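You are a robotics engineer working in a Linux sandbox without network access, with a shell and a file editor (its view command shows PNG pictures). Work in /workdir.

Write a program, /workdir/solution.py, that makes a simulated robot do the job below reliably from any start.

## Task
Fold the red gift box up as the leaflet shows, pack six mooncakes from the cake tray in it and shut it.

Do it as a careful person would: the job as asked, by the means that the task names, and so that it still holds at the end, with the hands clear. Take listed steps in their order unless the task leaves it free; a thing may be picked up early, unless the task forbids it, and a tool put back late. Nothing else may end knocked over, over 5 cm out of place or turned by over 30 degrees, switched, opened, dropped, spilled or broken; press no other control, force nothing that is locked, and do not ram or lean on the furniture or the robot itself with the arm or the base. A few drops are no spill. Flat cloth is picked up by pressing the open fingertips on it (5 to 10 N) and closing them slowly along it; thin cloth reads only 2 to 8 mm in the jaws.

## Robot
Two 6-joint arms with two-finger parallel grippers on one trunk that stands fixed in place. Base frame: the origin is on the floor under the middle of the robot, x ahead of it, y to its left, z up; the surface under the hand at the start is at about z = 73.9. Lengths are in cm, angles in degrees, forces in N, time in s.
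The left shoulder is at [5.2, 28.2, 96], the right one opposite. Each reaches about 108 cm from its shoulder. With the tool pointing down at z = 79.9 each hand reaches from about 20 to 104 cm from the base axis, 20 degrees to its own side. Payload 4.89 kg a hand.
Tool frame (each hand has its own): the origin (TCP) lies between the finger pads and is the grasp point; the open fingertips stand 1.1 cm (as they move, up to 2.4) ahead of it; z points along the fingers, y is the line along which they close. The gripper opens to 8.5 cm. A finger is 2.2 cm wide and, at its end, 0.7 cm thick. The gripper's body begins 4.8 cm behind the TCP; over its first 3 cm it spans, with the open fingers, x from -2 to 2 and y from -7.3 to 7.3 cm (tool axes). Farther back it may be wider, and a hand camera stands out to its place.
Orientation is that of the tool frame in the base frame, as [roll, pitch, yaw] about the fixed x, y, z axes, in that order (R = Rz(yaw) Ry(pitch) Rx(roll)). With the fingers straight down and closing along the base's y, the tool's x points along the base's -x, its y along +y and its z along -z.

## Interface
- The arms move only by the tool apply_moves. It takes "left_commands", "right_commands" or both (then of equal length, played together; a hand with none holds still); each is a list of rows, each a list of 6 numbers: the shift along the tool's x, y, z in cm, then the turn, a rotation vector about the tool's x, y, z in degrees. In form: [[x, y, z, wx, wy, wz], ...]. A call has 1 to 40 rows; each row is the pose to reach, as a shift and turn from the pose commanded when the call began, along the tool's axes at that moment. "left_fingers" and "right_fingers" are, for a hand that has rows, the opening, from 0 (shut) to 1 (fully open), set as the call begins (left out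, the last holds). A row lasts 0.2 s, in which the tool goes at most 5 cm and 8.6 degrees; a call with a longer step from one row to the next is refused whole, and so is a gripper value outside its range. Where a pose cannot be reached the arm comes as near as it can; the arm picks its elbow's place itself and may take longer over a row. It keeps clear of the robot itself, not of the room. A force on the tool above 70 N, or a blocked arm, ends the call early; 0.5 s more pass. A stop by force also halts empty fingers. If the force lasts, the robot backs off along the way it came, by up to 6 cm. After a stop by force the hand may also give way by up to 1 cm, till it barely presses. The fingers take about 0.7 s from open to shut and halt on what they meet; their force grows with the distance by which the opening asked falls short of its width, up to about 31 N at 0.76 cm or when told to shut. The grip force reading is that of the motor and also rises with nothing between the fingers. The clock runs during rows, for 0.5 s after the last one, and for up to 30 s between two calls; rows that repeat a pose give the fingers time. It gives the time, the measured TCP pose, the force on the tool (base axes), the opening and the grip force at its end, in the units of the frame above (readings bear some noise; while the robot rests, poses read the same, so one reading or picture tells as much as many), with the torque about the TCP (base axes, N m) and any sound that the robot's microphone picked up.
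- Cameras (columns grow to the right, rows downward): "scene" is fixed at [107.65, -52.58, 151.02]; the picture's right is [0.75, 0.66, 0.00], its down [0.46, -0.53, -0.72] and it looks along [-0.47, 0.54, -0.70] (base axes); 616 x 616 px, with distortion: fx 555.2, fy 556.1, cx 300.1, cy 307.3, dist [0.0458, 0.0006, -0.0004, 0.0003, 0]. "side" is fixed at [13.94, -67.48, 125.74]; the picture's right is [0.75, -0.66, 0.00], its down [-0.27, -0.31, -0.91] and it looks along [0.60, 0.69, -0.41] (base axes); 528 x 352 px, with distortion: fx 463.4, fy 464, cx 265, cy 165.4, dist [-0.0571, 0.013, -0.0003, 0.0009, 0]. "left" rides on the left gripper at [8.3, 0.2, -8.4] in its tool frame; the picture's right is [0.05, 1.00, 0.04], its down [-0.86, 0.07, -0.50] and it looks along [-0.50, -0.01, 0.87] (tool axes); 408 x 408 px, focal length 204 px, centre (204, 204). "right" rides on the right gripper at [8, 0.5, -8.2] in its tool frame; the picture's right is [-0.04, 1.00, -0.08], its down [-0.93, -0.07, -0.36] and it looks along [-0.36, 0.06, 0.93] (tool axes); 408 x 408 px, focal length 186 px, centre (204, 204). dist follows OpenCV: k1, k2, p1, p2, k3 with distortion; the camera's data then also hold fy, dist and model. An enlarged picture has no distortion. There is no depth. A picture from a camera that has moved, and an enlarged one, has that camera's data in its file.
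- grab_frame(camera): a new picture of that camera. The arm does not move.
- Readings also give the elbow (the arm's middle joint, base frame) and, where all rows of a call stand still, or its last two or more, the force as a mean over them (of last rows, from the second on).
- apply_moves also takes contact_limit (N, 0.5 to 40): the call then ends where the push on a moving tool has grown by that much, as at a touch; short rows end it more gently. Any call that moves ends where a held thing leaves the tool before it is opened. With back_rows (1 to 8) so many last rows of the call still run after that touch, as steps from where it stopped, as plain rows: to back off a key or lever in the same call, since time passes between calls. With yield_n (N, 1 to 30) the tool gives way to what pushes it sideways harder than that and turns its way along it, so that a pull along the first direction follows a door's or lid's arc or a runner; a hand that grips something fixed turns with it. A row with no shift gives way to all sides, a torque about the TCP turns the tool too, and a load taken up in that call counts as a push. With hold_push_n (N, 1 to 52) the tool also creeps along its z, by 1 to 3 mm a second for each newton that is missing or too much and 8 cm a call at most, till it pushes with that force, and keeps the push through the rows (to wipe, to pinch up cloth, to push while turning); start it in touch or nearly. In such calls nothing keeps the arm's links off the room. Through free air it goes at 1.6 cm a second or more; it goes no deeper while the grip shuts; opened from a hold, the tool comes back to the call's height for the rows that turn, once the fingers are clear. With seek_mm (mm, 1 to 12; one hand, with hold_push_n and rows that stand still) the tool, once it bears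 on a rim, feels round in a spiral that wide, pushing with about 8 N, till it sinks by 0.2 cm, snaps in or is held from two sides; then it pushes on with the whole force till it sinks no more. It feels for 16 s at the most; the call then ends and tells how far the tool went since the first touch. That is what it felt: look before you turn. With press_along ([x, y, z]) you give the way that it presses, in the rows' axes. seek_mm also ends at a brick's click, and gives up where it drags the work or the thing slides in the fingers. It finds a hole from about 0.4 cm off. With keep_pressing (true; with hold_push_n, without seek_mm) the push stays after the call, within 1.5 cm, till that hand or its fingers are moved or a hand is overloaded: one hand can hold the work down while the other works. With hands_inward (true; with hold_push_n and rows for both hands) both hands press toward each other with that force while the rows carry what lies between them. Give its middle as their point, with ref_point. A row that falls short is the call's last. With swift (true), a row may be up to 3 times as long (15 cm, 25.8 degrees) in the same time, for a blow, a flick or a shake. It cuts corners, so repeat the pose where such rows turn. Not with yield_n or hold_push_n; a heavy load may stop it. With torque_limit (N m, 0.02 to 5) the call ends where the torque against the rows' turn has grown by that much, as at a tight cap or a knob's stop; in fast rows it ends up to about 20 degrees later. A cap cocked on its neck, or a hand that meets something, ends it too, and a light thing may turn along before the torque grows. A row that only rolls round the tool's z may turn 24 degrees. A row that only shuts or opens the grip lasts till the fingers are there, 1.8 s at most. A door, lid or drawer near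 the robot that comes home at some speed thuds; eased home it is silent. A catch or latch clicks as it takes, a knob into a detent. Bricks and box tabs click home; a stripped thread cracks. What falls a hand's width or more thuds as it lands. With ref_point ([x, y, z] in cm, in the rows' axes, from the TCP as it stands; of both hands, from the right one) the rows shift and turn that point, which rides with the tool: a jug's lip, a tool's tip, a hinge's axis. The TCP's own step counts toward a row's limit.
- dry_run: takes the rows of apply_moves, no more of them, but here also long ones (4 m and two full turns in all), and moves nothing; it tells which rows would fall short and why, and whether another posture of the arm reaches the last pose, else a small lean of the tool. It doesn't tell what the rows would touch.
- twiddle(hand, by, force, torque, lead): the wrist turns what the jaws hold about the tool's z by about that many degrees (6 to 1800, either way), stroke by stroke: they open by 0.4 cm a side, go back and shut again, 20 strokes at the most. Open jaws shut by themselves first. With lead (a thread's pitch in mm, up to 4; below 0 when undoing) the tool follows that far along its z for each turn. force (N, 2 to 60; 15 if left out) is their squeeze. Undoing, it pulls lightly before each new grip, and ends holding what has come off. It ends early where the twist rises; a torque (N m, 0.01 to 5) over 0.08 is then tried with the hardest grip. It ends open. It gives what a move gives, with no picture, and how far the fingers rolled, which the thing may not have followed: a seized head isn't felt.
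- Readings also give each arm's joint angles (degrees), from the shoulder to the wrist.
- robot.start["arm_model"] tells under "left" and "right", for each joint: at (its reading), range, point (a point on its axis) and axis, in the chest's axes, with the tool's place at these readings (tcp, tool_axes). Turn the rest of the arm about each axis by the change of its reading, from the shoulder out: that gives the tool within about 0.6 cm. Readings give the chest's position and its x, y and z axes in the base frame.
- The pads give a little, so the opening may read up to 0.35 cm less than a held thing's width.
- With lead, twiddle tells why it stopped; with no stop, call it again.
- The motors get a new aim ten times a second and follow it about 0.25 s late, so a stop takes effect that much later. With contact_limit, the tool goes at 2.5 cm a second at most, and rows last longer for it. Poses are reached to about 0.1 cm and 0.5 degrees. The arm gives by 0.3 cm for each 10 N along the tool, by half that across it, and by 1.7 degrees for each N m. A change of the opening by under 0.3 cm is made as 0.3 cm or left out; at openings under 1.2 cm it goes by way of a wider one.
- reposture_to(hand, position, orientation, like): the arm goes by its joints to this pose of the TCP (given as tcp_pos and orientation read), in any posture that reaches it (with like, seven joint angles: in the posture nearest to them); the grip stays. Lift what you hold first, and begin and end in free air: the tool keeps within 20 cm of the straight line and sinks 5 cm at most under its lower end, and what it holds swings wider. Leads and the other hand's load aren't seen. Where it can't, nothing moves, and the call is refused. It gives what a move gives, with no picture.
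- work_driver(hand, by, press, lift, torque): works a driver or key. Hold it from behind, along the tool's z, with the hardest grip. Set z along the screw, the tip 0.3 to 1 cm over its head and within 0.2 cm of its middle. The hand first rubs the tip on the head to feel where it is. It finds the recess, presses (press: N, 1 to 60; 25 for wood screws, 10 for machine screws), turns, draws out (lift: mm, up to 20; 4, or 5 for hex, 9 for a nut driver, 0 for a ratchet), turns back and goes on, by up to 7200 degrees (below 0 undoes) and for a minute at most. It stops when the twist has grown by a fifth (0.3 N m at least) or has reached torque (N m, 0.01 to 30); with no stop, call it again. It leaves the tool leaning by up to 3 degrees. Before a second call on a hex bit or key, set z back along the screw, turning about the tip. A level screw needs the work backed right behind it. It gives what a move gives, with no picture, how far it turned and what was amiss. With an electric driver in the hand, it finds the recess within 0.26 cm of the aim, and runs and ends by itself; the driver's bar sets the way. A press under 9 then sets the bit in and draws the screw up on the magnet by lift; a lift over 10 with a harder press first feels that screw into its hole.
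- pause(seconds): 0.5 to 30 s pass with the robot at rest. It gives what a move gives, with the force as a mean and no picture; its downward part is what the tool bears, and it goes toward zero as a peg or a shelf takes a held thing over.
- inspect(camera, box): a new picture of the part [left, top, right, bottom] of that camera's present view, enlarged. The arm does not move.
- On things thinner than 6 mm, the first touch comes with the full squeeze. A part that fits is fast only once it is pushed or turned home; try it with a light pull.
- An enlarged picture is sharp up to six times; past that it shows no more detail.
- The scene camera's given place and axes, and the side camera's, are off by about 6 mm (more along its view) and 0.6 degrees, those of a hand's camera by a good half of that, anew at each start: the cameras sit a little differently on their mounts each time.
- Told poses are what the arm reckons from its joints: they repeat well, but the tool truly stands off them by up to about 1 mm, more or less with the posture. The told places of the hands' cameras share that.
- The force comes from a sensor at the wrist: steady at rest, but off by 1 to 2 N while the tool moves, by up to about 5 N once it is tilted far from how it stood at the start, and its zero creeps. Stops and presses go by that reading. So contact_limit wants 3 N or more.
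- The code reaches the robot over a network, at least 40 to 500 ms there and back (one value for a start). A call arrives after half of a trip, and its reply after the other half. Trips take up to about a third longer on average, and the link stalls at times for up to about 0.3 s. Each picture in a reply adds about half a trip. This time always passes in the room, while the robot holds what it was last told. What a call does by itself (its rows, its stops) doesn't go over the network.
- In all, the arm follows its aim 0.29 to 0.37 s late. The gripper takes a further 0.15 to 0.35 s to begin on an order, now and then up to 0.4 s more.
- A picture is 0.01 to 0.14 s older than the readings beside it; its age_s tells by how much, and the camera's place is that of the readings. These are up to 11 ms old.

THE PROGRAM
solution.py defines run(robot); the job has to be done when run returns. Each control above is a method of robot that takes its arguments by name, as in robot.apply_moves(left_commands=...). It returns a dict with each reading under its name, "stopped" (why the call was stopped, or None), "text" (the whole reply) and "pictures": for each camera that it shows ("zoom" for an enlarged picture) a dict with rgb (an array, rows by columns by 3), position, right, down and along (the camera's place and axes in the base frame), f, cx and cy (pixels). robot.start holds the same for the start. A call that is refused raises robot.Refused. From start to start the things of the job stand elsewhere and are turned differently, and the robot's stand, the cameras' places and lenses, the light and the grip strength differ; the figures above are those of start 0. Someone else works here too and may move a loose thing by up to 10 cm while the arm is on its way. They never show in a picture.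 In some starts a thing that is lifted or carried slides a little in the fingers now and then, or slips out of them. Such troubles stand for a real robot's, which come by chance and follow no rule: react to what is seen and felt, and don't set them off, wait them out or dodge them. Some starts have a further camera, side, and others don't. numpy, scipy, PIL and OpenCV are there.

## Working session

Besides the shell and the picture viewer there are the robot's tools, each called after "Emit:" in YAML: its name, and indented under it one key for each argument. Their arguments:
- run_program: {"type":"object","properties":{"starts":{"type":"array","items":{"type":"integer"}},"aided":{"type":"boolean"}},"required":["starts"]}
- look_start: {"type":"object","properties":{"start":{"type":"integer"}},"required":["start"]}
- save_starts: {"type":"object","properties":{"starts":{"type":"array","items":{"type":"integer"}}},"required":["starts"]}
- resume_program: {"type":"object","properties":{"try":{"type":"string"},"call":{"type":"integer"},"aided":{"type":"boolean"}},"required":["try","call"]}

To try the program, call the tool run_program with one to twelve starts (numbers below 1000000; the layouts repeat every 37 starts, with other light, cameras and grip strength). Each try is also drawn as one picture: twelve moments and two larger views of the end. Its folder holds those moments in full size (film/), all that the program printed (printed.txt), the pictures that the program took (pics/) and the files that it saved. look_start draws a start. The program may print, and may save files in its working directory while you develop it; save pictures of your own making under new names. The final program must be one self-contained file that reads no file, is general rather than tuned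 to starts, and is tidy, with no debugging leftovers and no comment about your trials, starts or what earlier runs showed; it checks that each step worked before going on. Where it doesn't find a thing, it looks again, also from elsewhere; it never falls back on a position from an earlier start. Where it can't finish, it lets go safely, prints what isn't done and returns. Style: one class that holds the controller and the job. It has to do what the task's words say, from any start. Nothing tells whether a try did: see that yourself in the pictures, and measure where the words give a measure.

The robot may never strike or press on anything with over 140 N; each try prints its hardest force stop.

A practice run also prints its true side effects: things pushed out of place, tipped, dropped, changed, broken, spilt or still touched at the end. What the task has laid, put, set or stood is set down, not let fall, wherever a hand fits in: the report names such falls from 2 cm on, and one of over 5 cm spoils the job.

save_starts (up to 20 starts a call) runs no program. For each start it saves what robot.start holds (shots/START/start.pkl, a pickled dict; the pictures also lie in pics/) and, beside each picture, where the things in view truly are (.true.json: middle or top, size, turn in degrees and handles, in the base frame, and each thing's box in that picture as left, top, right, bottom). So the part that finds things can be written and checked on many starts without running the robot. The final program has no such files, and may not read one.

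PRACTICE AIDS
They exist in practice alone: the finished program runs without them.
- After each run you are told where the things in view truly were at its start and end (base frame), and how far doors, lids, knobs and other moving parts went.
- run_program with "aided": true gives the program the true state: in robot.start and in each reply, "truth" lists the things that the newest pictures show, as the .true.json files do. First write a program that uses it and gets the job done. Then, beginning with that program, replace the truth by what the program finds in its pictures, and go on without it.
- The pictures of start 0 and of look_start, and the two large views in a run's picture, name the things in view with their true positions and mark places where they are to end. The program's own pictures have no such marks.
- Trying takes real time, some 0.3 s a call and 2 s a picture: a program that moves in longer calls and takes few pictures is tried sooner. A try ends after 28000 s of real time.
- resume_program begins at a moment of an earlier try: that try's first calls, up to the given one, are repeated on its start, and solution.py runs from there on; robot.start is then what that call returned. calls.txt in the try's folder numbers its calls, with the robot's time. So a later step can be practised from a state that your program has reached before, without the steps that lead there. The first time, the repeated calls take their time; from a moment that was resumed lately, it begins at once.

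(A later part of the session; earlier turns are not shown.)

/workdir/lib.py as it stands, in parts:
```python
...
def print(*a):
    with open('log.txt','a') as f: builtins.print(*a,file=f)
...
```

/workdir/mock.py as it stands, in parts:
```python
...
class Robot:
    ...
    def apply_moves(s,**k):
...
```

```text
truly, at the start (base frame, cm): red gift box middle [81.4, 49.2, 73.4], turned -17.0 degrees; mooncake middle [84.0, 10.7, 75.0], turned -85.0 degrees; red gift box inside top [81.4, 49.3, 73.5], turned -17.0 degrees; mooncake middle [77.0, 0.5, 75.0], turned 120.0 degrees; mooncake middle [89.5, -4.0, 75.0], turned 121.0 degrees; mooncake middle [79.3, -5.8, 75.0], turned -28.0 degrees; mooncake middle [76.2, 6.0, 75.0], turned -90.0 degrees; mooncake middle [85.6, 3.7, 75.0], turned -73.0 degrees; red gift box left front ear middle [66.8, 43.4, 73.4], turned to -0.0 degrees (shut 90.0, open 0.0); red gift box left side middle [69.7, 52.8, 73.4], turned to 0.0 degrees (shut 90.0, open 0.0); red gift box front wall middle [78.5, 39.8, 73.4], turned to -0.0 degrees (shut 90.0, open 0.0); red gift box wall top middle [77.6, 37.1, 73.4], turned to -0.0 degrees (shut 90.0, open 0.0); red gift box inner wall middle [76.8, 34.4, 73.4], turned to -0.0 degrees (shut 90.0, open 0.0); red gift box left back ear middle [72.7, 62.1, 73.4], turned to 0.0 degrees (shut 90.0, open 0.0); red gift box back wall middle [84.3, 58.6, 73.4], turned to -0.0 degrees (shut 90.0, open 0.0); red gift box right front ear middle [90.1, 36.1, 73.4], turned to -0.0 degrees (shut 90.0, open 0.0)
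truly, at the end (base frame, cm): red gift box middle [78.0, 29.9, 73.4], turned 9.0 degrees; mooncake middle [83.0, 33.5, 74.8], turned 174.0 degrees; red gift box inside top [78.0, 30.1, 73.5], turned 9.0 degrees; mooncake middle [83.7, 28.3, 74.8], turned -90.0 degrees; mooncake middle [77.6, 32.5, 74.8], turned -96.0 degrees; mooncake middle [78.5, 27.3, 74.8], turned -81.0 degrees; mooncake middle [72.4, 31.7, 74.8], turned 114.0 degrees; mooncake middle [73.1, 26.5, 74.8], turned -34.0 degrees; red gift box left back ear middle [70.2, 35.7, 76.0], turned to 91.3 degrees (shut 90.0, open 0.0); red gift box back wall middle [76.9, 37.2, 76.0], turned to 87.8 degrees (shut 90.0, open 0.0); red gift box left lid wing middle [68.9, 28.6, 76.7], turned to 90.8 degrees (shut 90.0, open 0.0); red gift box left side middle [68.5, 28.4, 76.0], turned to 89.5 degrees (shut 90.0, open 0.0); red gift box right back ear middle [83.7, 37.9, 76.0], turned to 91.3 degrees (shut 90.0, open 0.0); red gift box lid middle [77.9, 30.5, 78.7], turned to 91.0 degrees (shut 90.0, open 0.0); cake tray middle [82.4, 1.3, 73.8], turned -160.0 degrees; red gift box right lid wing middle [87.1, 31.6, 76.7], turned to 90.7 degrees (shut 90.0, open 0.0)
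truly, parts that move: red gift box left front ear turns from 90 (shut) to 0 (open) degrees: -0 at the start, -47.1 to 170.5 on the way, 89.6 at the end; red gift box left side turns from 90 (shut) to 0 (open) degrees: 0 at the start, 0 to 156.7 on the way, 89.5 at the end; red gift box front wall turns from 90 (shut) to 0 (open) degrees: -0 at the start, -0 to 90.5 on the way, 89.5 at the end; red gift box wall top turns from 90 (shut) to 0 (open) degrees: -0 at the start, -0 to 88.5 on the way, 85.2 at the end; red gift box inner wall turns from 90 (shut) to 0 (open) degrees: -0 at the start, -0 to 128.1 on the way, 93.9 at the end; red gift box left back ear turns from 90 (shut) to 0 (open) degrees: 0 at the start, -47 to 171.7 on the way, 91.3 at the end; red gift box back wall turns from 90 (shut) to 0 (open) degrees: -0 at the start, -0.2 to 90.5 on the way, 87.8 at the end; red gift box right front ear turns from 90 (shut) to 0 (open) degrees: -0 at the start, -35.5 to 169.9 on the way, 89.6 at the end
The box is folded, packed with six mooncakes and shut.

start 5558: the program ran to its end; ended at 1166 s after 760 calls; force stops 0; side effects: none; picture: runs/082_start5558/film.png
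truly, at the start (base frame, cm): red gift box middle [66.8, 36.0, 73.8], turned 38.0 degrees; mooncake middle [74.1, 3.1, 75.4], turned 17.0 degrees; red gift box inside top [66.8, 36.1, 73.9], turned 38.0 degrees; mooncake middle [70.8, -5.1, 75.4], turned 92.0 degrees; mooncake middle [66.9, 7.2, 75.4], turned 125.0 degrees; mooncake middle [77.7, -5.4, 75.4], turned 113.0 degrees; mooncake middle [73.2, 11.0, 75.4], turned -46.0 degrees; mooncake middle [67.9, 0.6, 75.4], turned 102.0 degrees; red gift box right side middle [76.5, 43.5, 73.8], turned to 0.0 degrees (shut 90.0, open 0.0); red gift box back wall middle [60.8, 43.8, 73.8], turned to -0.0 degrees (shut 90.0, open 0.0); red gift box front wall middle [72.9, 28.3, 73.8], turned to -0.0 degrees (shut 90.0, open 0.0); red gift box wall top middle [74.6, 26.0, 73.8], turned to -0.0 degrees (shut 90.0, open 0.0); red gift box right back ear middle [70.5, 51.2, 73.8], turned to 0.0 degrees (shut 90.0, open 0.0); red gift box right front ear middle [82.5, 35.7, 73.8], turned to -0.0 degrees (shut 90.0, open 0.0); red gift box left side middle [57.2, 28.5, 73.8], turned to 0.0 degrees (shut 90.0, open 0.0); red gift box inner wall middle [76.3, 23.8, 73.8], turned to -0.0 degrees (shut 90.0, open 0.0)
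truly, at the end (base frame, cm): red gift box middle [65.3, 25.6, 73.8], turned 28.0 degrees; mooncake middle [68.8, 30.4, 75.2], turned -32.0 degrees; red gift box inside top [65.3, 25.7, 73.9], turned 28.0 degrees; mooncake middle [71.2, 25.8, 75.2], turned 122.0 degrees; mooncake middle [63.9, 28.1, 75.2], turned 30.0 degrees; mooncake middle [66.7, 23.2, 75.2], turned 100.0 degrees; mooncake middle [59.2, 25.4, 75.2], turned 105.0 degrees; mooncake middle [61.7, 20.8, 75.2], turned 111.0 degrees; red gift box back wall middle [61.9, 32.0, 76.4], turned to 87.7 degrees (shut 90.0, open 0.0); red gift box left back ear middle [56.1, 28.5, 76.4], turned to 91.4 degrees (shut 90.0, open 0.0); red gift box right back ear middle [68.1, 34.9, 76.4], turned to 91.5 degrees (shut 90.0, open 0.0); red gift box lid middle [65.1, 26.1, 79.3], turned to 89.6 degrees (shut 90.0, open 0.0); red gift box left lid wing middle [57.1, 21.4, 77.3], turned to 90.8 degrees (shut 90.0, open 0.0); red gift box left side middle [56.8, 21.1, 76.4], turned to 89.7 degrees (shut 90.0, open 0.0); red gift box right lid wing middle [73.4, 30.0, 77.3], turned to 91.0 degrees (shut 90.0, open 0.0); red gift box right side middle [73.8, 30.1, 76.4], turned to 89.9 degrees (shut 90.0, open 0.0)
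truly, parts that move: red gift box right side turns from 90 (shut) to 0 (open) degrees: 0 at the start, 0 to 155.5 on the way, 89.9 at the end; red gift box back wall turns from 90 (shut) to 0 (open) degrees: -0 at the start, -0.4 to 90.5 on the way, 87.7 at the end; red gift box front wall turns from 90 (shut) to 0 (open) degrees: -0 at the start, -0 to 90.5 on the way, 89.5 at the end; red gift box wall top turns from 90 (shut) to 0 (open) degrees: -0 at the start, -0 to 102.2 on the way, 94.9 at the end; red gift box right back ear turns from 90 (shut) to 0 (open) degrees: 0 at the start, -42.6 to 170.7 on the way, 91.5 at the end; red gift box right front ear turns from 90 (shut) to 0 (open) degrees: -0 at the start, -42.7 to 170.5 on the way, 89.6 at the end; red gift box left side turns from 90 (shut) to 0 (open) degrees: 0 at the start, 0 to 157.5 on the way, 89.7 at the end; red gift box inner wall turns from 90 (shut) to 0 (open) degrees: -0 at the start, -0 to 96.1 on the way, 84.2 at the end
The box is folded, packed with six mooncakes and shut.

start 5586: the program ran to its end; ended at 1505 s after 863 calls; force stops 0; side effects: none; picture: runs/082_start5586/film.png
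truly, at the start (base frame, cm): red gift box middle [69.6, 21.1, 73.5], turned 12.0 degrees; mooncake middle [70.4, -12.6, 75.0], turned -24.0 degrees; red gift box inside top [69.6, 21.2, 73.6], turned 12.0 degrees; mooncake middle [64.4, -22.0, 75.0], turned 170.0 degrees; mooncake middle [70.4, -20.4, 75.0], turned 175.0 degrees; mooncake middle [64.3, -15.9, 75.0], turned 109.0 degrees; mooncake middle [76.7, -18.7, 75.0], turned 20.0 degrees; mooncake middle [77.6, -12.4, 75.0], turned 102.0 degrees; red gift box left front ear middle [59.8, 8.9, 73.5], turned to -0.0 degrees (shut 90.0, open 0.0); red gift box left side middle [57.7, 18.6, 73.5], turned to 0.0 degrees (shut 90.0, open 0.0); cake tray middle [71.0, -17.2, 73.9], turned 98.0 degrees; red gift box left back ear middle [55.7, 28.1, 73.5], turned to 0.0 degrees (shut 90.0, open 0.0); red gift box front wall middle [71.7, 11.5, 73.5], turned to -0.0 degrees (shut 90.0, open 0.0); red gift box wall top middle [72.2, 8.7, 73.5], turned to -0.0 degrees (shut 90.0, open 0.0); red gift box inner wall middle [72.8, 6.0, 73.5], turned to -0.0 degrees (shut 90.0, open 0.0); red gift box back wall middle [67.6, 30.7, 73.5], turned to -0.0 degrees (shut 90.0, open 0.0)
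truly, at the end (base frame, cm): red gift box middle [67.2, 18.8, 73.5], turned 2.0 degrees; mooncake middle [72.7, 21.6, 74.8], turned -23.0 degrees; red gift box inside top [67.2, 18.9, 73.6], turned 2.0 degrees; mooncake middle [72.7, 16.3, 74.8], turned 103.0 degrees; mooncake middle [67.1, 21.2, 74.8], turned 111.0 degrees; mooncake middle [67.4, 16.0, 74.8], turned 22.0 degrees; mooncake middle [61.6, 21.1, 74.8], turned 178.0 degrees; mooncake middle [61.7, 15.9, 74.8], turned 172.0 degrees; cake tray middle [71.0, -17.2, 73.9], turned 98.0 degrees; red gift box left back ear middle [60.1, 25.5, 76.1], turned to 91.1 degrees (shut 90.0, open 0.0); red gift box back wall middle [67.0, 26.1, 76.1], turned to 87.7 degrees (shut 90.0, open 0.0); red gift box left lid wing middle [58.0, 18.6, 76.9], turned to 91.6 degrees (shut 90.0, open 0.0); red gift box left side middle [57.6, 18.5, 76.1], turned to 89.7 degrees (shut 90.0, open 0.0); red gift box lid middle [67.2, 19.3, 78.9], turned to 90.3 degrees (shut 90.0, open 0.0); red gift box right back ear middle [73.8, 25.9, 76.1], turned to 91.1 degrees (shut 90.0, open 0.0); red gift box left front ear middle [60.7, 11.6, 76.1], turned to 89.6 degrees (shut 90.0, open 0.0)
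truly, parts that move: red gift box left front ear turns from 90 (shut) to 0 (open) degrees: -0 at the start, -48.2 to 172 on the way, 89.6 at the end; red gift box left side turns from 90 (shut) to 0 (open) degrees: 0 at the start, 0 to 157 on the way, 89.7 at the end; red gift box left back ear turns from 90 (shut) to 0 (open) degrees: 0 at the start, -48.1 to 169.8 on the way, 91.1 at the end; red gift box front wall turns from 90 (shut) to 0 (open) degrees: -0 at the start, -0 to 90.5 on the way, 89.5 at the end; red gift box wall top turns from 90 (shut) to 0 (open) degrees: -0 at the start, -0 to 101.9 on the way, 93.9 at the end; red gift box inner wall turns from 90 (shut) to 0 (open) degrees: -0 at the start, -0 to 106.2 on the way, 85.3 at the end; red gift box back wall turns from 90 (shut) to 0 (open) degrees: -0 at the start, -0.2 to 90.5 on the way, 87.7 at the end; red gift box right side turns from 90 (shut) to 0 (open) degrees: 0 at the start, 0 to 154.8 on the way, 89.7 at the end
The box is folded, packed with six mooncakes and shut.

start 5581: the program ran to its end; ended at 1555 s after 858 calls; force stops 0; side effects: none; picture: runs/082_start5581/film.png
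truly, at the start (base frame, cm): red gift box middle [78.4, 27.0, 74.5], turned 30.0 degrees; mooncake middle [77.7, -18.8, 76.1], turned -163.0 degrees; red gift box inside top [78.3, 27.1, 74.6], turned 30.0 degrees; mooncake middle [70.7, -18.5, 76.1], turned 157.0 degrees; mooncake middle [80.0, -11.8, 76.1], turned -94.0 degrees; mooncake middle [84.7, -20.4, 76.1], turned 130.0 degrees; mooncake middle [86.5, -13.5, 76.1], turned -42.0 degrees; mooncake middle [72.6, -13.2, 76.1], turned -63.0 degrees; red gift box left side middle [67.8, 20.9, 74.5], turned to 0.0 degrees (shut 90.0, open 0.0); red gift box left back ear middle [63.0, 29.4, 74.5], turned to 0.0 degrees (shut 90.0, open 0.0); red gift box left front ear middle [72.8, 12.3, 74.5], turned to -0.0 degrees (shut 90.0, open 0.0); cake tray middle [79.3, -16.2, 74.9], turned 90.0 degrees; red gift box left lid wing middle [58.9, 38.4, 74.5], turned to 0.0 degrees (shut 90.0, open 0.0); red gift box back wall middle [73.5, 35.5, 74.5], turned to -0.0 degrees (shut 90.0, open 0.0); red gift box front wall middle [83.3, 18.5, 74.5], turned to -0.0 degrees (shut 90.0, open 0.0); red gift box wall top middle [84.7, 16.0, 74.5], turned to -0.0 degrees (shut 90.0, open 0.0)
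truly, at the end (base frame, cm): red gift box middle [64.7, 21.0, 74.5], turned 10.0 degrees; mooncake middle [69.6, 24.4, 75.9], turned -68.0 degrees; red gift box inside top [64.7, 21.1, 74.6], turned 10.0 degrees; mooncake middle [70.7, 19.2, 75.9], turned -99.0 degrees; mooncake middle [64.4, 23.5, 75.9], turned -148.0 degrees; mooncake middle [65.2, 18.2, 75.9], turned -48.0 degrees; mooncake middle [58.8, 22.6, 75.9], turned -169.0 degrees; mooncake middle [59.8, 17.3, 75.9], turned 125.0 degrees; red gift box left back ear middle [56.8, 26.6, 77.1], turned to 91.6 degrees (shut 90.0, open 0.0); red gift box back wall middle [63.5, 28.2, 77.1], turned to 87.8 degrees (shut 90.0, open 0.0); red gift box left lid wing middle [55.7, 19.5, 78.0], turned to 91.9 degrees (shut 90.0, open 0.0); red gift box left side middle [55.2, 19.3, 77.1], turned to 89.3 degrees (shut 90.0, open 0.0); red gift box right back ear middle [70.3, 28.9, 77.1], turned to 91.6 degrees (shut 90.0, open 0.0); red gift box lid middle [64.6, 21.5, 80.0], turned to 89.9 degrees (shut 90.0, open 0.0); cake tray middle [79.3, -16.2, 74.9], turned 90.0 degrees; red gift box right lid wing middle [73.8, 22.6, 78.0], turned to 91.6 degrees (shut 90.0, open 0.0)
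truly, parts that move: red gift box left side turns from 90 (shut) to 0 (open) degrees: 0 at the start, 0 to 157 on the way, 89.3 at the end; red gift box left back ear turns from 90 (shut) to 0 (open) degrees: 0 at the start, -48.2 to 171.5 on the way, 91.6 at the end; red gift box left front ear turns from 90 (shut) to 0 (open) degrees: -0 at the start, -48.3 to 170 on the way, 89.6 at the end; red gift box left lid wing turns from 90 (shut) to 0 (open) degrees: 0 at the start, 0 to 172 on the way, 91.9 at the end; red gift box back wall turns from 90 (shut) to 0 (open) degrees: -0 at the start, -0.1 to 90.5 on the way, 87.8 at the end; red gift box front wall turns from 90 (shut) to 0 (open) degrees: -0 at the start, -0 to 90.5 on the way, 89.5 at the end; red gift box wall top turns from 90 (shut) to 0 (open) degrees: -0 at the start, -0 to 101.9 on the way, 89.9 at the end; red gift box right side turns from 90 (shut) to 0 (open) degrees: 0 at the start, 0 to 154.6 on the way, 89.3 at the end
The box is folded, packed with six mooncakes and shut.

start 5577: the program ran to its end; ended at 1049 s after 679 calls; force stops 0; side effects: none; picture: runs/082_start5577/film.png
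truly, at the start (base frame, cm): red gift box middle [78.5, 28.4, 74.0], turned -10.0 degrees; mooncake middle [87.4, 6.6, 75.6], turned 112.0 degrees; red gift box inside top [78.5, 28.5, 74.1], turned -10.0 degrees; mooncake middle [93.2, 6.8, 75.6], turned 86.0 degrees; mooncake middle [88.1, -2.6, 75.6], turned -84.0 degrees; mooncake middle [96.4, 1.9, 75.6], turned -61.0 degrees; mooncake middle [82.2, -1.9, 75.6], turned 69.0 degrees; mooncake middle [81.1, 4.3, 75.6], turned 61.0 degrees; red gift box left back ear middle [68.3, 40.2, 74.0], turned to 0.0 degrees (shut 90.0, open 0.0); red gift box left side middle [66.5, 30.6, 74.0], turned to 0.0 degrees (shut 90.0, open 0.0); red gift box left lid wing middle [71.0, 49.7, 74.0], turned to 0.0 degrees (shut 90.0, open 0.0); red gift box left front ear middle [64.7, 20.9, 74.0], turned to -0.0 degrees (shut 90.0, open 0.0); red gift box inner wall middle [75.7, 13.2, 74.0], turned to -0.0 degrees (shut 90.0, open 0.0); red gift box back wall middle [80.3, 38.0, 74.0], turned to -0.0 degrees (shut 90.0, open 0.0); red gift box wall top middle [76.2, 15.9, 74.0], turned to -0.0 degrees (shut 90.0, open 0.0); red gift box lid middle [82.0, 47.3, 74.0], turned to 0.0 degrees (shut 90.0, open 0.0)
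truly, at the end (base frame, cm): red gift box middle [73.6, 17.4, 74.0], turned -1.0 degrees; mooncake middle [79.4, 20.3, 75.4], turned -1.0 degrees; red gift box inside top [73.6, 17.5, 74.1], turned -1.0 degrees; mooncake middle [79.3, 14.4, 75.4], turned 86.0 degrees; mooncake middle [73.9, 20.1, 75.4], turned -70.0 degrees; mooncake middle [73.6, 14.5, 75.4], turned 59.0 degrees; mooncake middle [68.4, 20.1, 75.4], turned 111.0 degrees; mooncake middle [68.5, 14.6, 75.4], turned 68.0 degrees; red gift box left back ear middle [66.9, 24.5, 76.6], turned to 89.5 degrees (shut 90.0, open 0.0); red gift box back wall middle [73.7, 24.7, 76.7], turned to 87.6 degrees (shut 90.0, open 0.0); red gift box left lid wing middle [64.4, 17.6, 77.5], turned to 90.5 degrees (shut 90.0, open 0.0); red gift box left side middle [64.0, 17.5, 76.7], turned to 89.8 degrees (shut 90.0, open 0.0); red gift box lid middle [73.6, 17.9, 79.5], turned to 90.0 degrees (shut 90.0, open 0.0); red gift box right back ear middle [80.5, 24.2, 76.6], turned to 89.5 degrees (shut 90.0, open 0.0); red gift box left front ear middle [66.8, 10.5, 76.6], turned to 89.6 degrees (shut 90.0, open 0.0); red gift box wall top middle [73.5, 10.4, 79.2], turned to 93.7 degrees (shut 90.0, open 0.0)
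truly, parts that move: red gift box left back ear turns from 90 (shut) to 0 (open) degrees: 0 at the start, -50.6 to 171.1 on the way, 89.5 at the end; red gift box left side turns from 90 (shut) to 0 (open) degrees: 0 at the start, 0 to 157.6 on the way, 89.8 at the end; red gift box left lid wing turns from 90 (shut) to 0 (open) degrees: 0 at the start, -0.1 to 172 on the way, 90.5 at the end; red gift box left front ear turns from 90 (shut) to 0 (open) degrees: -0 at the start, -50.7 to 169.3 on the way, 89.6 at the end; red gift box inner wall turns from 90 (shut) to 0 (open) degrees: -0 at the start, -0 to 128.8 on the way, 85.5 at the end; red gift box back wall turns from 90 (shut) to 0 (open) degrees: -0 at the start, -0.3 to 90.5 on the way, 87.6 at the end; red gift box wall top turns from 90 (shut) to 0 (open) degrees: -0 at the start, -0 to 97 on the way, 93.7 at the end; red gift box lid turns from 90 (shut) to 0 (open) degrees: 0 at the start, -0.3 to 90 on the way, 90 at the end
The box is folded, packed with six mooncakes and shut.

start 5582: the program ran to its end; ended at 1029 s after 671 calls; force stops 0; side effects: none; picture: runs/082_start5582/film.png
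truly, at the start (base frame, cm): red gift box middle [84.7, 20.2, 74.5], turned 35.0 degrees; mooncake middle [87.9, -17.0, 76.1], turned -22.0 degrees; red gift box inside top [84.6, 20.3, 74.6], turned 35.0 degrees; mooncake middle [84.6, -31.5, 76.1], turned -179.0 degrees; mooncake middle [92.3, -21.7, 76.1], turned 20.0 degrees; mooncake middle [79.0, -27.5, 76.1], turned 8.0 degrees; mooncake middle [88.4, -26.8, 76.1], turned -15.0 degrees; mooncake middle [82.8, -23.1, 76.1], turned 78.0 degrees; red gift box left lid wing middle [64.2, 29.7, 74.5], turned to 0.0 degrees (shut 90.0, open 0.0); red gift box left back ear middle [69.1, 21.1, 74.5], turned to 0.0 degrees (shut 90.0, open 0.0); red gift box left side middle [74.7, 13.2, 74.5], turned to -0.0 degrees (shut 90.0, open 0.0); red gift box lid middle [73.6, 35.9, 74.5], turned to -0.0 degrees (shut 90.0, open 0.0); red gift box back wall middle [79.0, 28.2, 74.5], turned to -0.0 degrees (shut 90.0, open 0.0); red gift box lid flap middle [68.4, 43.3, 74.5], turned to 0.0 degrees (shut 90.0, open 0.0); red gift box left front ear middle [80.4, 5.1, 74.5], turned to -0.0 degrees (shut 90.0, open 0.0); red gift box right lid wing middle [82.6, 42.7, 74.5], turned to 0.0 degrees (shut 90.0, open 0.0)
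truly, at the end (base frame, cm): red gift box middle [76.3, 8.3, 74.5], turned -11.0 degrees; mooncake middle [82.1, 9.9, 75.9], turned -18.0 degrees; red gift box inside top [76.3, 8.4, 74.6], turned -11.0 degrees; mooncake middle [81.3, 4.5, 75.9], turned 22.0 degrees; mooncake middle [77.1, 10.9, 75.9], turned 23.0 degrees; mooncake middle [75.9, 5.7, 75.9], turned 13.0 degrees; mooncake middle [71.3, 11.8, 75.9], turned -11.0 degrees; mooncake middle [70.9, 6.5, 75.9], turned -173.0 degrees; red gift box left back ear middle [70.9, 16.3, 77.1], turned to 91.8 degrees (shut 90.0, open 0.0); red gift box left lid wing middle [67.3, 10.2, 77.9], turned to 90.6 degrees (shut 90.0, open 0.0); red gift box left front ear middle [68.4, 2.7, 77.1], turned to 89.6 degrees (shut 90.0, open 0.0); red gift box left side middle [66.9, 10.1, 77.1], turned to 89.6 degrees (shut 90.0, open 0.0); cake tray middle [85.3, -24.0, 75.0], turned 138.0 degrees; red gift box wall top middle [75.0, 1.4, 79.7], turned to 93.7 degrees (shut 90.0, open 0.0); red gift box back wall middle [77.7, 15.5, 77.1], turned to 87.8 degrees (shut 90.0, open 0.0); red gift box front wall middle [75.0, 1.2, 77.1], turned to 89.5 degrees (shut 90.0, open 0.0)
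truly, parts that move: red gift box left lid wing turns from 90 (shut) to 0 (open) degrees: 0 at the start, 0 to 172 on the way, 90.6 at the end; red gift box left back ear turns from 90 (shut) to 0 (open) degrees: 0 at the start, -43.4 to 171.6 on the way, 91.8 at the end; red gift box left side turns from 90 (shut) to 0 (open) degrees: -0 at the start, -0 to 155.9 on the way, 89.6 at the end; red gift box lid turns from 90 (shut) to 0 (open) degrees: -0 at the start, -0.5 to 90.8 on the way, 90.8 at the end; red gift box back wall turns from 90 (shut) to 0 (open) degrees: -0 at the start, -0.1 to 90.5 on the way, 87.8 at the end; red gift box lid flap turns from 90 (shut) to 0 (open) degrees: 0 at the start, 0 to 158.8 on the way, 88.9 at the end; red gift box left front ear turns from 90 (shut) to 0 (open) degrees: -0 at the start, -43.5 to 170.4 on the way, 89.6 at the end; red gift box right lid wing turns from 90 (shut) to 0 (open) degrees: 0 at the start, 0 to 172 on the way, 90.6 at the end
The box is folded, packed with six mooncakes and shut.

start 5570: the program ran to its end; ended at 984 s after 602 calls; force stops 0; side effects: none; picture: runs/082_start5570/film.png
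truly, at the start (base frame, cm): red gift box middle [76.9, 1.7, 74.0], turned 22.0 degrees; mooncake middle [79.1, -29.9, 75.6], turned 116.0 degrees; red gift box inside top [76.9, 1.9, 74.1], turned 22.0 degrees; mooncake middle [70.8, -25.9, 75.6], turned 148.0 degrees; mooncake middle [74.3, -37.7, 75.6], turned -86.0 degrees; mooncake middle [78.3, -23.5, 75.6], turned -95.0 degrees; mooncake middle [73.4, -31.5, 75.6], turned -98.0 degrees; mooncake middle [80.0, -35.9, 75.6], turned -179.0 degrees; red gift box left lid wing middle [59.1, 15.7, 74.0], turned to 0.0 degrees (shut 90.0, open 0.0); red gift box left back ear middle [62.0, 6.2, 74.0], turned to 0.0 degrees (shut 90.0, open 0.0); red gift box lid middle [69.7, 19.6, 74.0], turned to -0.0 degrees (shut 90.0, open 0.0); red gift box left side middle [65.6, -2.8, 74.0], turned to 0.0 degrees (shut 90.0, open 0.0); red gift box back wall middle [73.3, 10.8, 74.0], turned to -0.0 degrees (shut 90.0, open 0.0); red gift box lid flap middle [66.3, 28.0, 74.0], turned to 0.0 degrees (shut 90.0, open 0.0); red gift box left front ear middle [69.4, -12.0, 74.0], turned to -0.0 degrees (shut 90.0, open 0.0); cake tray middle [75.8, -30.6, 74.5], turned -168.0 degrees
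truly, at the end (base frame, cm): red gift box middle [71.3, 7.5, 74.0], turned 11.0 degrees; mooncake middle [76.1, 11.2, 75.4], turned -99.0 degrees; red gift box inside top [71.2, 7.6, 74.1], turned 11.0 degrees; mooncake middle [77.2, 6.0, 75.4], turned 144.0 degrees; mooncake middle [70.7, 10.2, 75.4], turned 113.0 degrees; mooncake middle [71.9, 4.9, 75.4], turned -101.0 degrees; mooncake middle [65.4, 9.1, 75.4], turned 177.0 degrees; mooncake middle [66.7, 3.8, 75.4], turned -90.0 degrees; cake tray middle [75.7, -30.6, 74.5], turned -168.0 degrees; red gift box left back ear middle [63.2, 13.0, 76.7], turned to 89.5 degrees (shut 90.0, open 0.0); red gift box left front ear middle [66.0, -0.7, 76.7], turned to 89.6 degrees (shut 90.0, open 0.0); red gift box back wall middle [69.8, 14.6, 76.7], turned to 87.6 degrees (shut 90.0, open 0.0); red gift box wall top middle [72.6, 0.6, 79.3], turned to 90.4 degrees (shut 90.0, open 0.0); red gift box left side middle [61.8, 5.6, 76.7], turned to 89.3 degrees (shut 90.0, open 0.0); red gift box left lid wing middle [62.2, 5.8, 77.4], turned to 90.9 degrees (shut 90.0, open 0.0); red gift box front wall middle [72.7, 0.4, 76.7], turned to 89.5 degrees (shut 90.0, open 0.0)
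truly, parts that move: red gift box left lid wing turns from 90 (shut) to 0 (open) degrees: 0 at the start, 0 to 172 on the way, 90.9 at the end; red gift box left back ear turns from 90 (shut) to 0 (open) degrees: 0 at the start, -45.3 to 171.2 on the way, 89.5 at the end; red gift box lid turns from 90 (shut) to 0 (open) degrees: -0 at the start, -0.4 to 91.2 on the way, 91.2 at the end; red gift box left side turns from 90 (shut) to 0 (open) degrees: 0 at the start, 0 to 156.2 on the way, 89.3 at the end; red gift box back wall turns from 90 (shut) to 0 (open) degrees: -0 at the start, -0.2 to 90.5 on the way, 87.6 at the end; red gift box lid flap turns from 90 (shut) to 0 (open) degrees: 0 at the start, 0 to 158.4 on the way, 88.5 at the end; red gift box left front ear turns from 90 (shut) to 0 (open) degrees: -0 at the start, -45.3 to 170.9 on the way, 89.6 at the end; red gift box front wall turns from 90 (shut) to 0 (open) degrees: -0 at the start, -0 to 90.6 on the way, 89.5 at the end
The box is folded, packed with six mooncakes and shut.

start 5572: the program ran to its end; ended at 1050 s after 613 calls; force stops 0; side effects: none; picture: runs/082_start5572/film.png
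truly, at the start (base frame, cm): red gift box middle [66.2, 22.6, 74.4], turned 13.0 degrees; mooncake middle [69.5, -8.2, 76.1], turned 137.0 degrees; red gift box inside top [66.2, 22.8, 74.5], turned 13.0 degrees; mooncake middle [71.6, -0.6, 76.1], turned 52.0 degrees; mooncake middle [79.6, -14.9, 76.1], turned -122.0 degrees; mooncake middle [78.5, -2.1, 76.1], turned 148.0 degrees; mooncake middle [70.9, -14.8, 76.1], turned 78.0 degrees; mooncake middle [77.7, -8.3, 76.1], turned -94.0 degrees; red gift box left side middle [54.3, 19.9, 74.4], turned to -0.0 degrees (shut 90.0, open 0.0); red gift box left back ear middle [52.1, 29.4, 74.4], turned to 0.0 degrees (shut 90.0, open 0.0); red gift box back wall middle [64.0, 32.2, 74.4], turned to -0.0 degrees (shut 90.0, open 0.0); red gift box left front ear middle [56.6, 10.2, 74.4], turned to -0.0 degrees (shut 90.0, open 0.0); red gift box front wall middle [68.4, 13.1, 74.4], turned to -0.0 degrees (shut 90.0, open 0.0); red gift box left lid wing middle [50.8, 39.2, 74.4], turned to 0.0 degrees (shut 90.0, open 0.0); red gift box wall top middle [69.1, 10.3, 74.4], turned to -0.0 degrees (shut 90.0, open 0.0); red gift box lid middle [61.8, 41.4, 74.4], turned to 0.0 degrees (shut 90.0, open 0.0)
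truly, at the end (base frame, cm): red gift box middle [65.5, 22.2, 74.4], turned -6.0 degrees; mooncake middle [71.2, 24.5, 75.9], turned 46.0 degrees; red gift box inside top [65.5, 22.3, 74.5], turned -6.0 degrees; mooncake middle [70.7, 18.9, 75.9], turned 143.0 degrees; mooncake middle [65.8, 24.9, 75.9], turned 132.0 degrees; mooncake middle [65.2, 19.4, 75.9], turned -100.0 degrees; mooncake middle [60.4, 25.3, 75.9], turned 72.0 degrees; mooncake middle [59.7, 19.9, 75.9], turned -128.0 degrees; red gift box left back ear middle [59.3, 29.7, 77.0], turned to 91.6 degrees (shut 90.0, open 0.0); red gift box left lid wing middle [56.3, 23.3, 77.8], turned to 91.3 degrees (shut 90.0, open 0.0); red gift box back wall middle [66.2, 29.5, 77.1], turned to 87.8 degrees (shut 90.0, open 0.0); red gift box left side middle [55.9, 23.2, 77.1], turned to 89.4 degrees (shut 90.0, open 0.0); red gift box lid middle [65.5, 22.8, 79.8], turned to 90.9 degrees (shut 90.0, open 0.0); cake tray middle [74.9, -8.9, 74.9], turned 5.0 degrees; red gift box right back ear middle [72.9, 28.4, 77.0], turned to 91.6 degrees (shut 90.0, open 0.0); red gift box left front ear middle [58.1, 15.9, 77.1], turned to 89.6 degrees (shut 90.0, open 0.0)
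truly, parts that move: red gift box left side turns from 90 (shut) to 0 (open) degrees: -0 at the start, -0 to 157.2 on the way, 89.4 at the end; red gift box left back ear turns from 90 (shut) to 0 (open) degrees: 0 at the start, -49.3 to 171.8 on the way, 91.6 at the end; red gift box back wall turns from 90 (shut) to 0 (open) degrees: -0 at the start, -0.2 to 90.5 on the way, 87.8 at the end; red gift box left front ear turns from 90 (shut) to 0 (open) degrees: -0 at the start, -49.4 to 171.5 on the way, 89.6 at the end; red gift box front wall turns from 90 (shut) to 0 (open) degrees: -0 at the start, -0 to 90.5 on the way, 89.5 at the end; red gift box left lid wing turns from 90 (shut) to 0 (open) degrees: 0 at the start, 0 to 172 on the way, 91.3 at the end; red gift box wall top turns from 90 (shut) to 0 (open) degrees: -0 at the start, -0 to 97.3 on the way, 91.2 at the end; red gift box lid turns from 90 (shut) to 0 (open) degrees: 0 at the start, -0.5 to 90.9 on the way, 90.9 at the end
The box is folded, packed with six mooncakes and shut.

start 5552: the program ran to its end; ended at 1096 s after 583 calls; force stops 0; side effects: none; picture: runs/082_start5552/film.png
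truly, at the start (base frame, cm): red gift box middle [84.1, 27.7, 74.5], turned 30.0 degrees; mooncake middle [86.5, 0.0, 76.1], turned 180.0 degrees; red gift box inside top [84.1, 27.8, 74.6], turned 30.0 degrees; mooncake middle [90.5, -5.2, 76.1], turned 9.0 degrees; mooncake middle [75.0, -10.5, 76.1], turned 158.0 degrees; mooncake middle [84.8, -8.2, 76.1], turned 117.0 degrees; mooncake middle [81.2, -4.0, 76.1], turned -179.0 degrees; mooncake middle [80.7, -13.9, 76.1], turned 73.0 degrees; red gift box left lid wing middle [64.5, 38.9, 74.5], turned to 0.0 degrees (shut 90.0, open 0.0); red gift box lid middle [74.4, 44.3, 74.5], turned to 0.0 degrees (shut 90.0, open 0.0); red gift box left back ear middle [68.7, 30.0, 74.5], turned to 0.0 degrees (shut 90.0, open 0.0); red gift box lid flap middle [69.8, 52.1, 74.5], turned to 0.0 degrees (shut 90.0, open 0.0); red gift box back wall middle [79.2, 36.2, 74.5], turned to -0.0 degrees (shut 90.0, open 0.0); red gift box right lid wing middle [83.9, 50.3, 74.5], turned to 0.0 degrees (shut 90.0, open 0.0); red gift box left side middle [73.6, 21.5, 74.5], turned to 0.0 degrees (shut 90.0, open 0.0); cake tray middle [82.3, -7.3, 74.9], turned -49.0 degrees
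truly, at the end (base frame, cm): red gift box middle [72.7, 17.7, 74.5], turned 17.0 degrees; mooncake middle [77.1, 22.1, 75.9], turned 11.0 degrees; red gift box inside top [72.7, 17.8, 74.6], turned 17.0 degrees; mooncake middle [78.9, 16.8, 75.9], turned -179.0 degrees; mooncake middle [72.0, 20.5, 75.9], turned 153.0 degrees; mooncake middle [73.5, 15.2, 75.9], turned 160.0 degrees; mooncake middle [66.8, 18.8, 75.9], turned 119.0 degrees; mooncake middle [68.4, 13.6, 75.9], turned 75.0 degrees; red gift box left back ear middle [64.2, 22.3, 77.1], turned to 92.4 degrees (shut 90.0, open 0.0); red gift box back wall middle [70.6, 24.7, 77.2], turned to 87.8 degrees (shut 90.0, open 0.0); red gift box right back ear middle [77.3, 26.3, 77.1], turned to 92.4 degrees (shut 90.0, open 0.0); red gift box left lid wing middle [63.9, 15.1, 78.1], turned to 91.9 degrees (shut 90.0, open 0.0); red gift box lid middle [72.6, 18.3, 80.1], turned to 89.3 degrees (shut 90.0, open 0.0); red gift box left side middle [63.5, 14.9, 77.2], turned to 89.8 degrees (shut 90.0, open 0.0); cake tray middle [82.3, -7.3, 74.9], turned -49.0 degrees; red gift box left front ear middle [68.4, 9.1, 77.1], turned to 89.6 degrees (shut 90.0, open 0.0)
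truly, parts that move: red gift box left lid wing turns from 90 (shut) to 0 (open) degrees: 0 at the start, 0 to 172 on the way, 91.9 at the end; red gift box lid turns from 90 (shut) to 0 (open) degrees: 0 at the start, -0.3 to 89.3 on the way, 89.3 at the end; red gift box left back ear turns from 90 (shut) to 0 (open) degrees: 0 at the start, -45.7 to 172 on the way, 92.4 at the end; red gift box lid flap turns from 90 (shut) to 0 (open) degrees: 0 at the start, 0 to 160 on the way, 90.1 at the end; red gift box back wall turns from 90 (shut) to 0 (open) degrees: -0 at the start, -0.1 to 90.6 on the way, 87.8 at the end; red gift box right lid wing turns from 90 (shut) to 0 (open) degrees: 0 at the start, 0 to 172 on the way, 91.8 at the end; red gift box left side turns from 90 (shut) to 0 (open) degrees: 0 at the start, 0 to 156.3 on the way, 89.8 at the end; red gift box front wall turns from 90 (shut) to 0 (open) degrees: -0 at the start, -0 to 90.6 on the way, 89.5 at the end
The box is folded, packed with six mooncakes and shut.
```

View /workdir/runs/082_start5579/film.png

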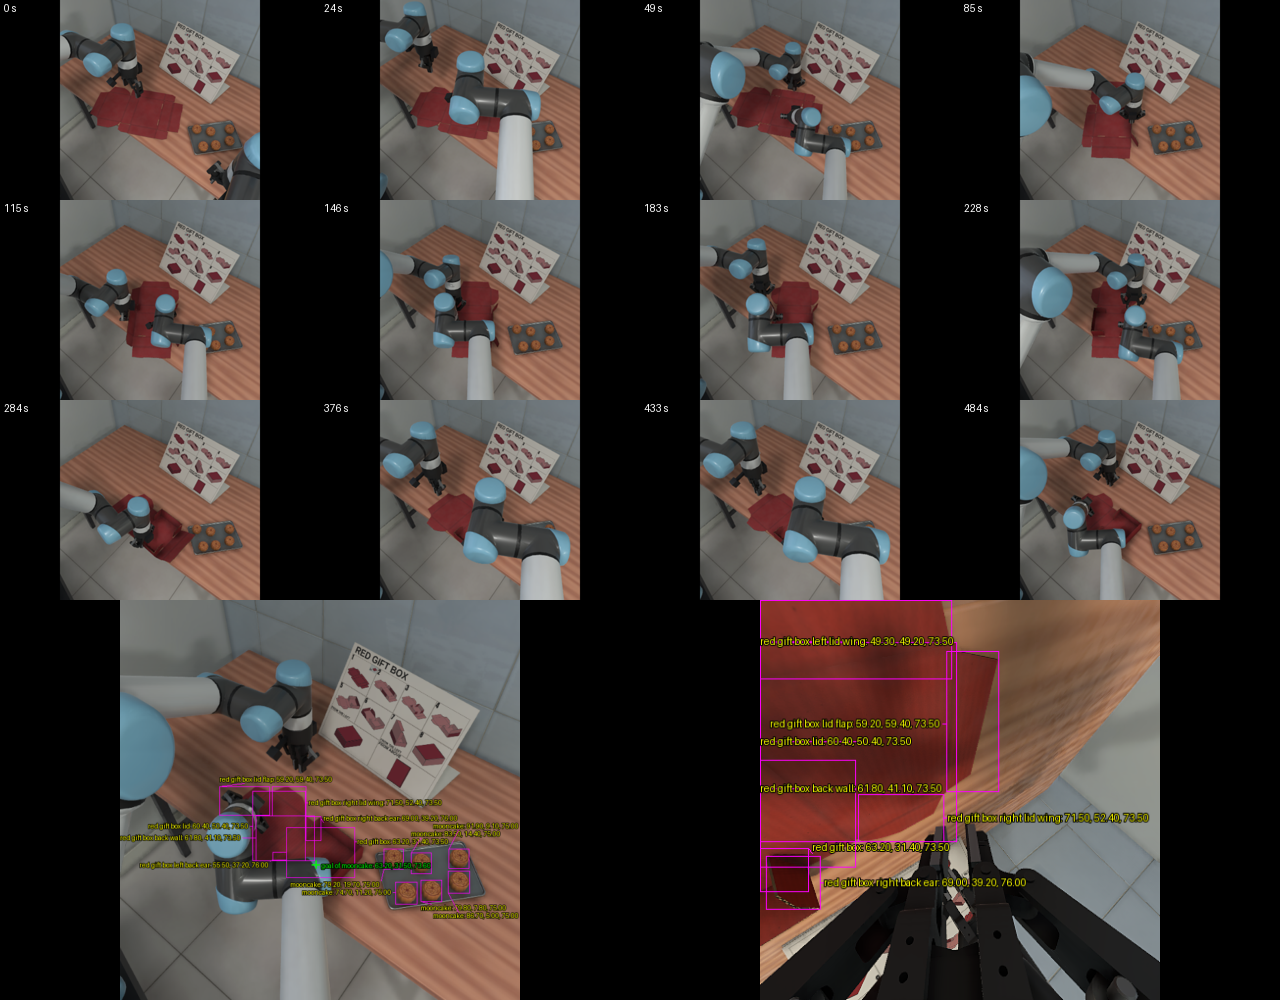

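```bash
cd /workdir && awk '{printf "%s:%s%s ", $1, substr($4,1,1), ($1%10==0? "@"$2:"")}' runs/082_start5579/calls.txt; echo; ls runs/082_start5579/pics | tail -40 | tr '\n' ' '; sed -n 1,60p src/c_eyes.py >/dev/null; cat runs/082_start5579/printed.txt
```

```text
1:a 2:a 3:a 4:a 5:a 6:g 7:g 8:a 9:g 10:g@18.2 11:a 12:g 13:g 14:g 15:a 16:g 17:a 18:g 19:g 20:i@36.0 21:a 22:a 23:a 24:a 25:a 26:a 27:a 28:a 29:a 30:g@63.3 31:g 32:i 33:a 34:g 35:g 36:i 37:a 38:a 39:a 40:a@85.4 41:a 42:a 43:g 44:g 45:i 46:a 47:g 48:g 49:i 50:a@100.7 51:a 52:a 53:a 54:a 55:a 56:a 57:a 58:a 59:g 60:g@124.0 61:i 62:a 63:g 64:g 65:i 66:a 67:a 68:a 69:a 70:a@143.6 71:a 72:a 73:a 74:a 75:g 76:g 77:i 78:a 79:g 80:g@156.4 81:i 82:a 83:a 84:a 85:a 86:a 87:a 88:a 89:a 90:a@177.2 91:g 92:g 93:i 94:a 95:g 96:g 97:i 98:a 99:a 100:a@190.8 101:a 102:a 103:a 104:a 105:a 106:a 107:g 108:g 109:i 110:a@208.1 111:g 112:g 113:i 114:a 115:a 116:a 117:a 118:a 119:a 120:a@226.0 121:a 122:a 123:g 124:g 125:i 126:a 127:g 128:g 129:i 130:a@241.1 131:a 132:a 133:a 134:a 135:a 136:a 137:a 138:g 139:g 140:i@262.6 141:a 142:g 143:g 144:i 145:a 146:a 147:a 148:a 149:a 150:a@285.3 151:g 152:g 153:i 154:a 155:g 156:g 157:i 158:a 159:a 160:a@302.3 161:a 162:a 163:a 164:a 165:a 166:a 167:a 168:a 169:a 170:a@321.3 171:a 172:a 173:a 174:a 175:a 176:a 177:a 178:g 179:g 180:i@337.5 181:a 182:g 183:g 184:i 185:a 186:a 187:a 188:a 189:g 190:g@356.4 191:i 192:a 193:g 194:g 195:i 196:a 197:a 198:a 199:a 200:g@371.6 201:g 202:i 203:a 204:g 205:g 206:a 207:g 208:g 209:a 210:g@385.5 211:g 212:g 213:a 214:g 215:a 216:g 217:g 218:i 219:a 220:a@404.9 221:a 222:a 223:g 224:g 225:i 226:a 227:g 228:g 229:i 230:a@419.6 231:a 232:a 233:a 234:g 235:g 236:i 237:a 238:g 239:g 240:a@436.1 241:g 242:g 243:a 244:g 245:g 246:g 247:a 248:g 249:a 250:g@453.4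 251:g 252:i 253:a 254:a 255:a 256:a 257:g 258:g 259:i 260:a@470.0 261:g 262:g 263:i 264:a 265:a 266:a 267:a 
271_left.json 271_left.png 272_right.json 272_right.png 273_zoom.json 273_zoom.png 275_left.json 275_left.png 276_right.json 276_right.png 279_left.json 279_left.png 280_right.json 280_right.png 282_left.json 282_left.png 283_right.json 283_right.png 284_scene.json 284_scene.png 286_scene.json 286_scene.png 288_left.json 288_left.png 289_right.json 289_right.png 290_zoom.json 290_zoom.png 295_left.json 295_left.png 296_right.json 296_right.png 297_zoom.json 297_zoom.png 300_left.json 300_left.png 301_right.json 301_right.png 302_zoom.json 302_zoom.png Not done, as the holding hand feels no table. Still to fold: near wing, far wing, flap, back wall, lid. Cakes still to pack: 6.
```

```bash
cd /workdir && cat > solution.py <<'E'
def show(tag, r):
    print(tag, {k: v for k, v in r.items() if k.startswith(('left', 'right')) and any(w in k for w in ('tcp', 'orient', 'force', 'joint', 'elbow'))}, r.get('stopped'))
def run(robot):
    show('start', robot.start)
    for k in range(6):
        r = robot.apply_moves(left_commands=[[0, 0, 0.4, 0, 0, 0]] * 4)
        print(r['left_tcp_pos'], r['left_wrist_force'], r.get('left_mean force'), r['right_wrist_force'], r['stopped'])
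    robot.grab_frame(camera='scene'); robot.grab_frame(camera='left'); robot.grab_frame(camera='right')
E
cat src/c_eyes.py | sed -n 150,231p
```

```text
                    pixels.append(colours[(region & view["open"]) > 0])
            card, table, rest = np.vstack(card), np.vstack(table), np.vstack(rest)[:, 1]
            if min(len(card), len(table)) > 300:
                self.card_red[camera], warmths = zip(np.percentile(table, 65, 0), np.median(card, 0))
                grey = np.median(np.append(rest[rest < min(warmths) - 0.4], min(warmths) - 0.6))
                self.warm_level[camera] = (min(warmths) + grey) / 2

    def fit_box(self, views, place, calibrate=False):
        """Fits the box's place and bent creases, or else the cameras' mounts, to its outline in the views.

        Gives the place, the angles, the mounting errors and, for each view, how many points of
        the outline agree and how many are in sight.
        """
        views = [view for view in views if view["camera"] in self.card_red]
        creases = sorted(self.bent)
        cameras = sorted({view["camera"] for view in views}) if calibrate else []
        guess = np.concatenate([place, [self.angles[name] for name in creases], np.zeros(6 * len(cameras))])
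        doubt = np.concatenate([[2, 2, 6], [8] * len(creases), *([[0.6] * 6] * len(cameras))])

        def unpack(values):
            errors = values[3 + len(creases):].reshape(-1, 6)
            return values[:3], self.angles | dict(zip(creases, values[3:])), self.mount_error | dict(zip(cameras, errors))

        def misfits(values, matches):
            where, angles, errors = unpack(values)
            folded = fold(angles)
            frames = self.box_frame(where) @ np.array([folded[name] for name in PANELS])
            for view, (owner, flat, edges, normals, scale, _) in zip(views, matches):
                points = np.einsum("nij,nj->ni", frames[owner, :3, :3], flat) + frames[owner, :3, 3]
                yield np.sum((self.project(view, points, errors[view["camera"]]) - edges) * normals, 1) * scale

        def cost(values, matches, tolerance):
            misfit = np.concatenate(list(misfits(values, matches)))
            return np.append(misfit / (1 + (misfit / tolerance) ** 2) ** 0.4, 0.15 * (values - guess) / doubt)

        values, kept = guess, self.mount_error
        for reach in (2.2, 1.2, 0.6, 0.4):
            where, angles, self.mount_error = unpack(values)
            matches = [self.match_outline(view, where, angles, reach) for view in views]
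            tolerance = 0.7 if calibrate else reach / 3  # a wide one shares out what the two arms' readings differ by
            values = optimize.least_squares(cost, values, args=(matches, tolerance), x_scale=doubt, max_nfev=8).x
        counts = [(np.sum(np.abs(misfit) < 0.25), match[-1]) for misfit, match in zip(misfits(values, matches), matches)]
        result = *unpack(values), np.array(counts)
        self.mount_error = kept
        return result

    def likely_angle(self, views, crease):
        """The angle of one crease at which the box's silhouette best covers what is red."""
        choices = np.append(self.angles[crease], np.arange(-48 if crease.endswith("ear") else 0, 97, 8))
        cover = np.append(4.0, np.zeros(len(choices) - 1))
        for view in views:
            table, card = self.card_red[view["camera"]]
            pixel = np.linalg.norm(view["pose"][:3, 3] - self.box_frame()[:3, 3]) / view["focal"][0]
            vote = np.clip(4 * (view["red"] - table) / (card - table) - 2, -1, 1) * view["open"] * pixel ** 2
            vote *= view["tones"][0] > self.warm_level[view["camera"]]
            cover += [np.sum(vote * self.silhouette(view, self.place, self.angles | {crease: angle})) for angle in choices]
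        return choices[cover.argmax()]

    def recognise(self, views, place, creases=()):
        """Takes over the box's place and angles if they agree with the views; `creases` may be at any angle."""
        known = self.place, self.angles
        self.place, self.angles, _, counts = self.fit_box(views, place)
        for crease in creases:
            angle = self.likely_angle(views, crease)
            if abs(angle - self.angles[crease]) > 8:
                self.angles[crease] = angle
                self.place, self.angles, _, counts = self.fit_box(views, self.place)
        agreeing, in_sight = counts.sum(0)
        if agreeing < max(60, 0.62 * in_sight):
            self.place, self.angles = known
            return False
        return True

    def look(self, creases=()):
        """Finds the box anew: where it was, else round about, else with the hands out of the way."""
        for _ in range(2):
            views = [self.snap(camera, carry(self.box_frame(), 5 * Y)) for camera in (*HANDS, "scene")]
            if self.recognise(views, self.place, creases) or self.recognise(views, self.search_box(views), creases):
                return
            self.travel({hand: self.lookout(hand, self.beside_box(hand)) for hand in HANDS})
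            creases = [name for name in PANELS if name in self.bent]
        raise RuntimeError("the box is not to be made out")
```

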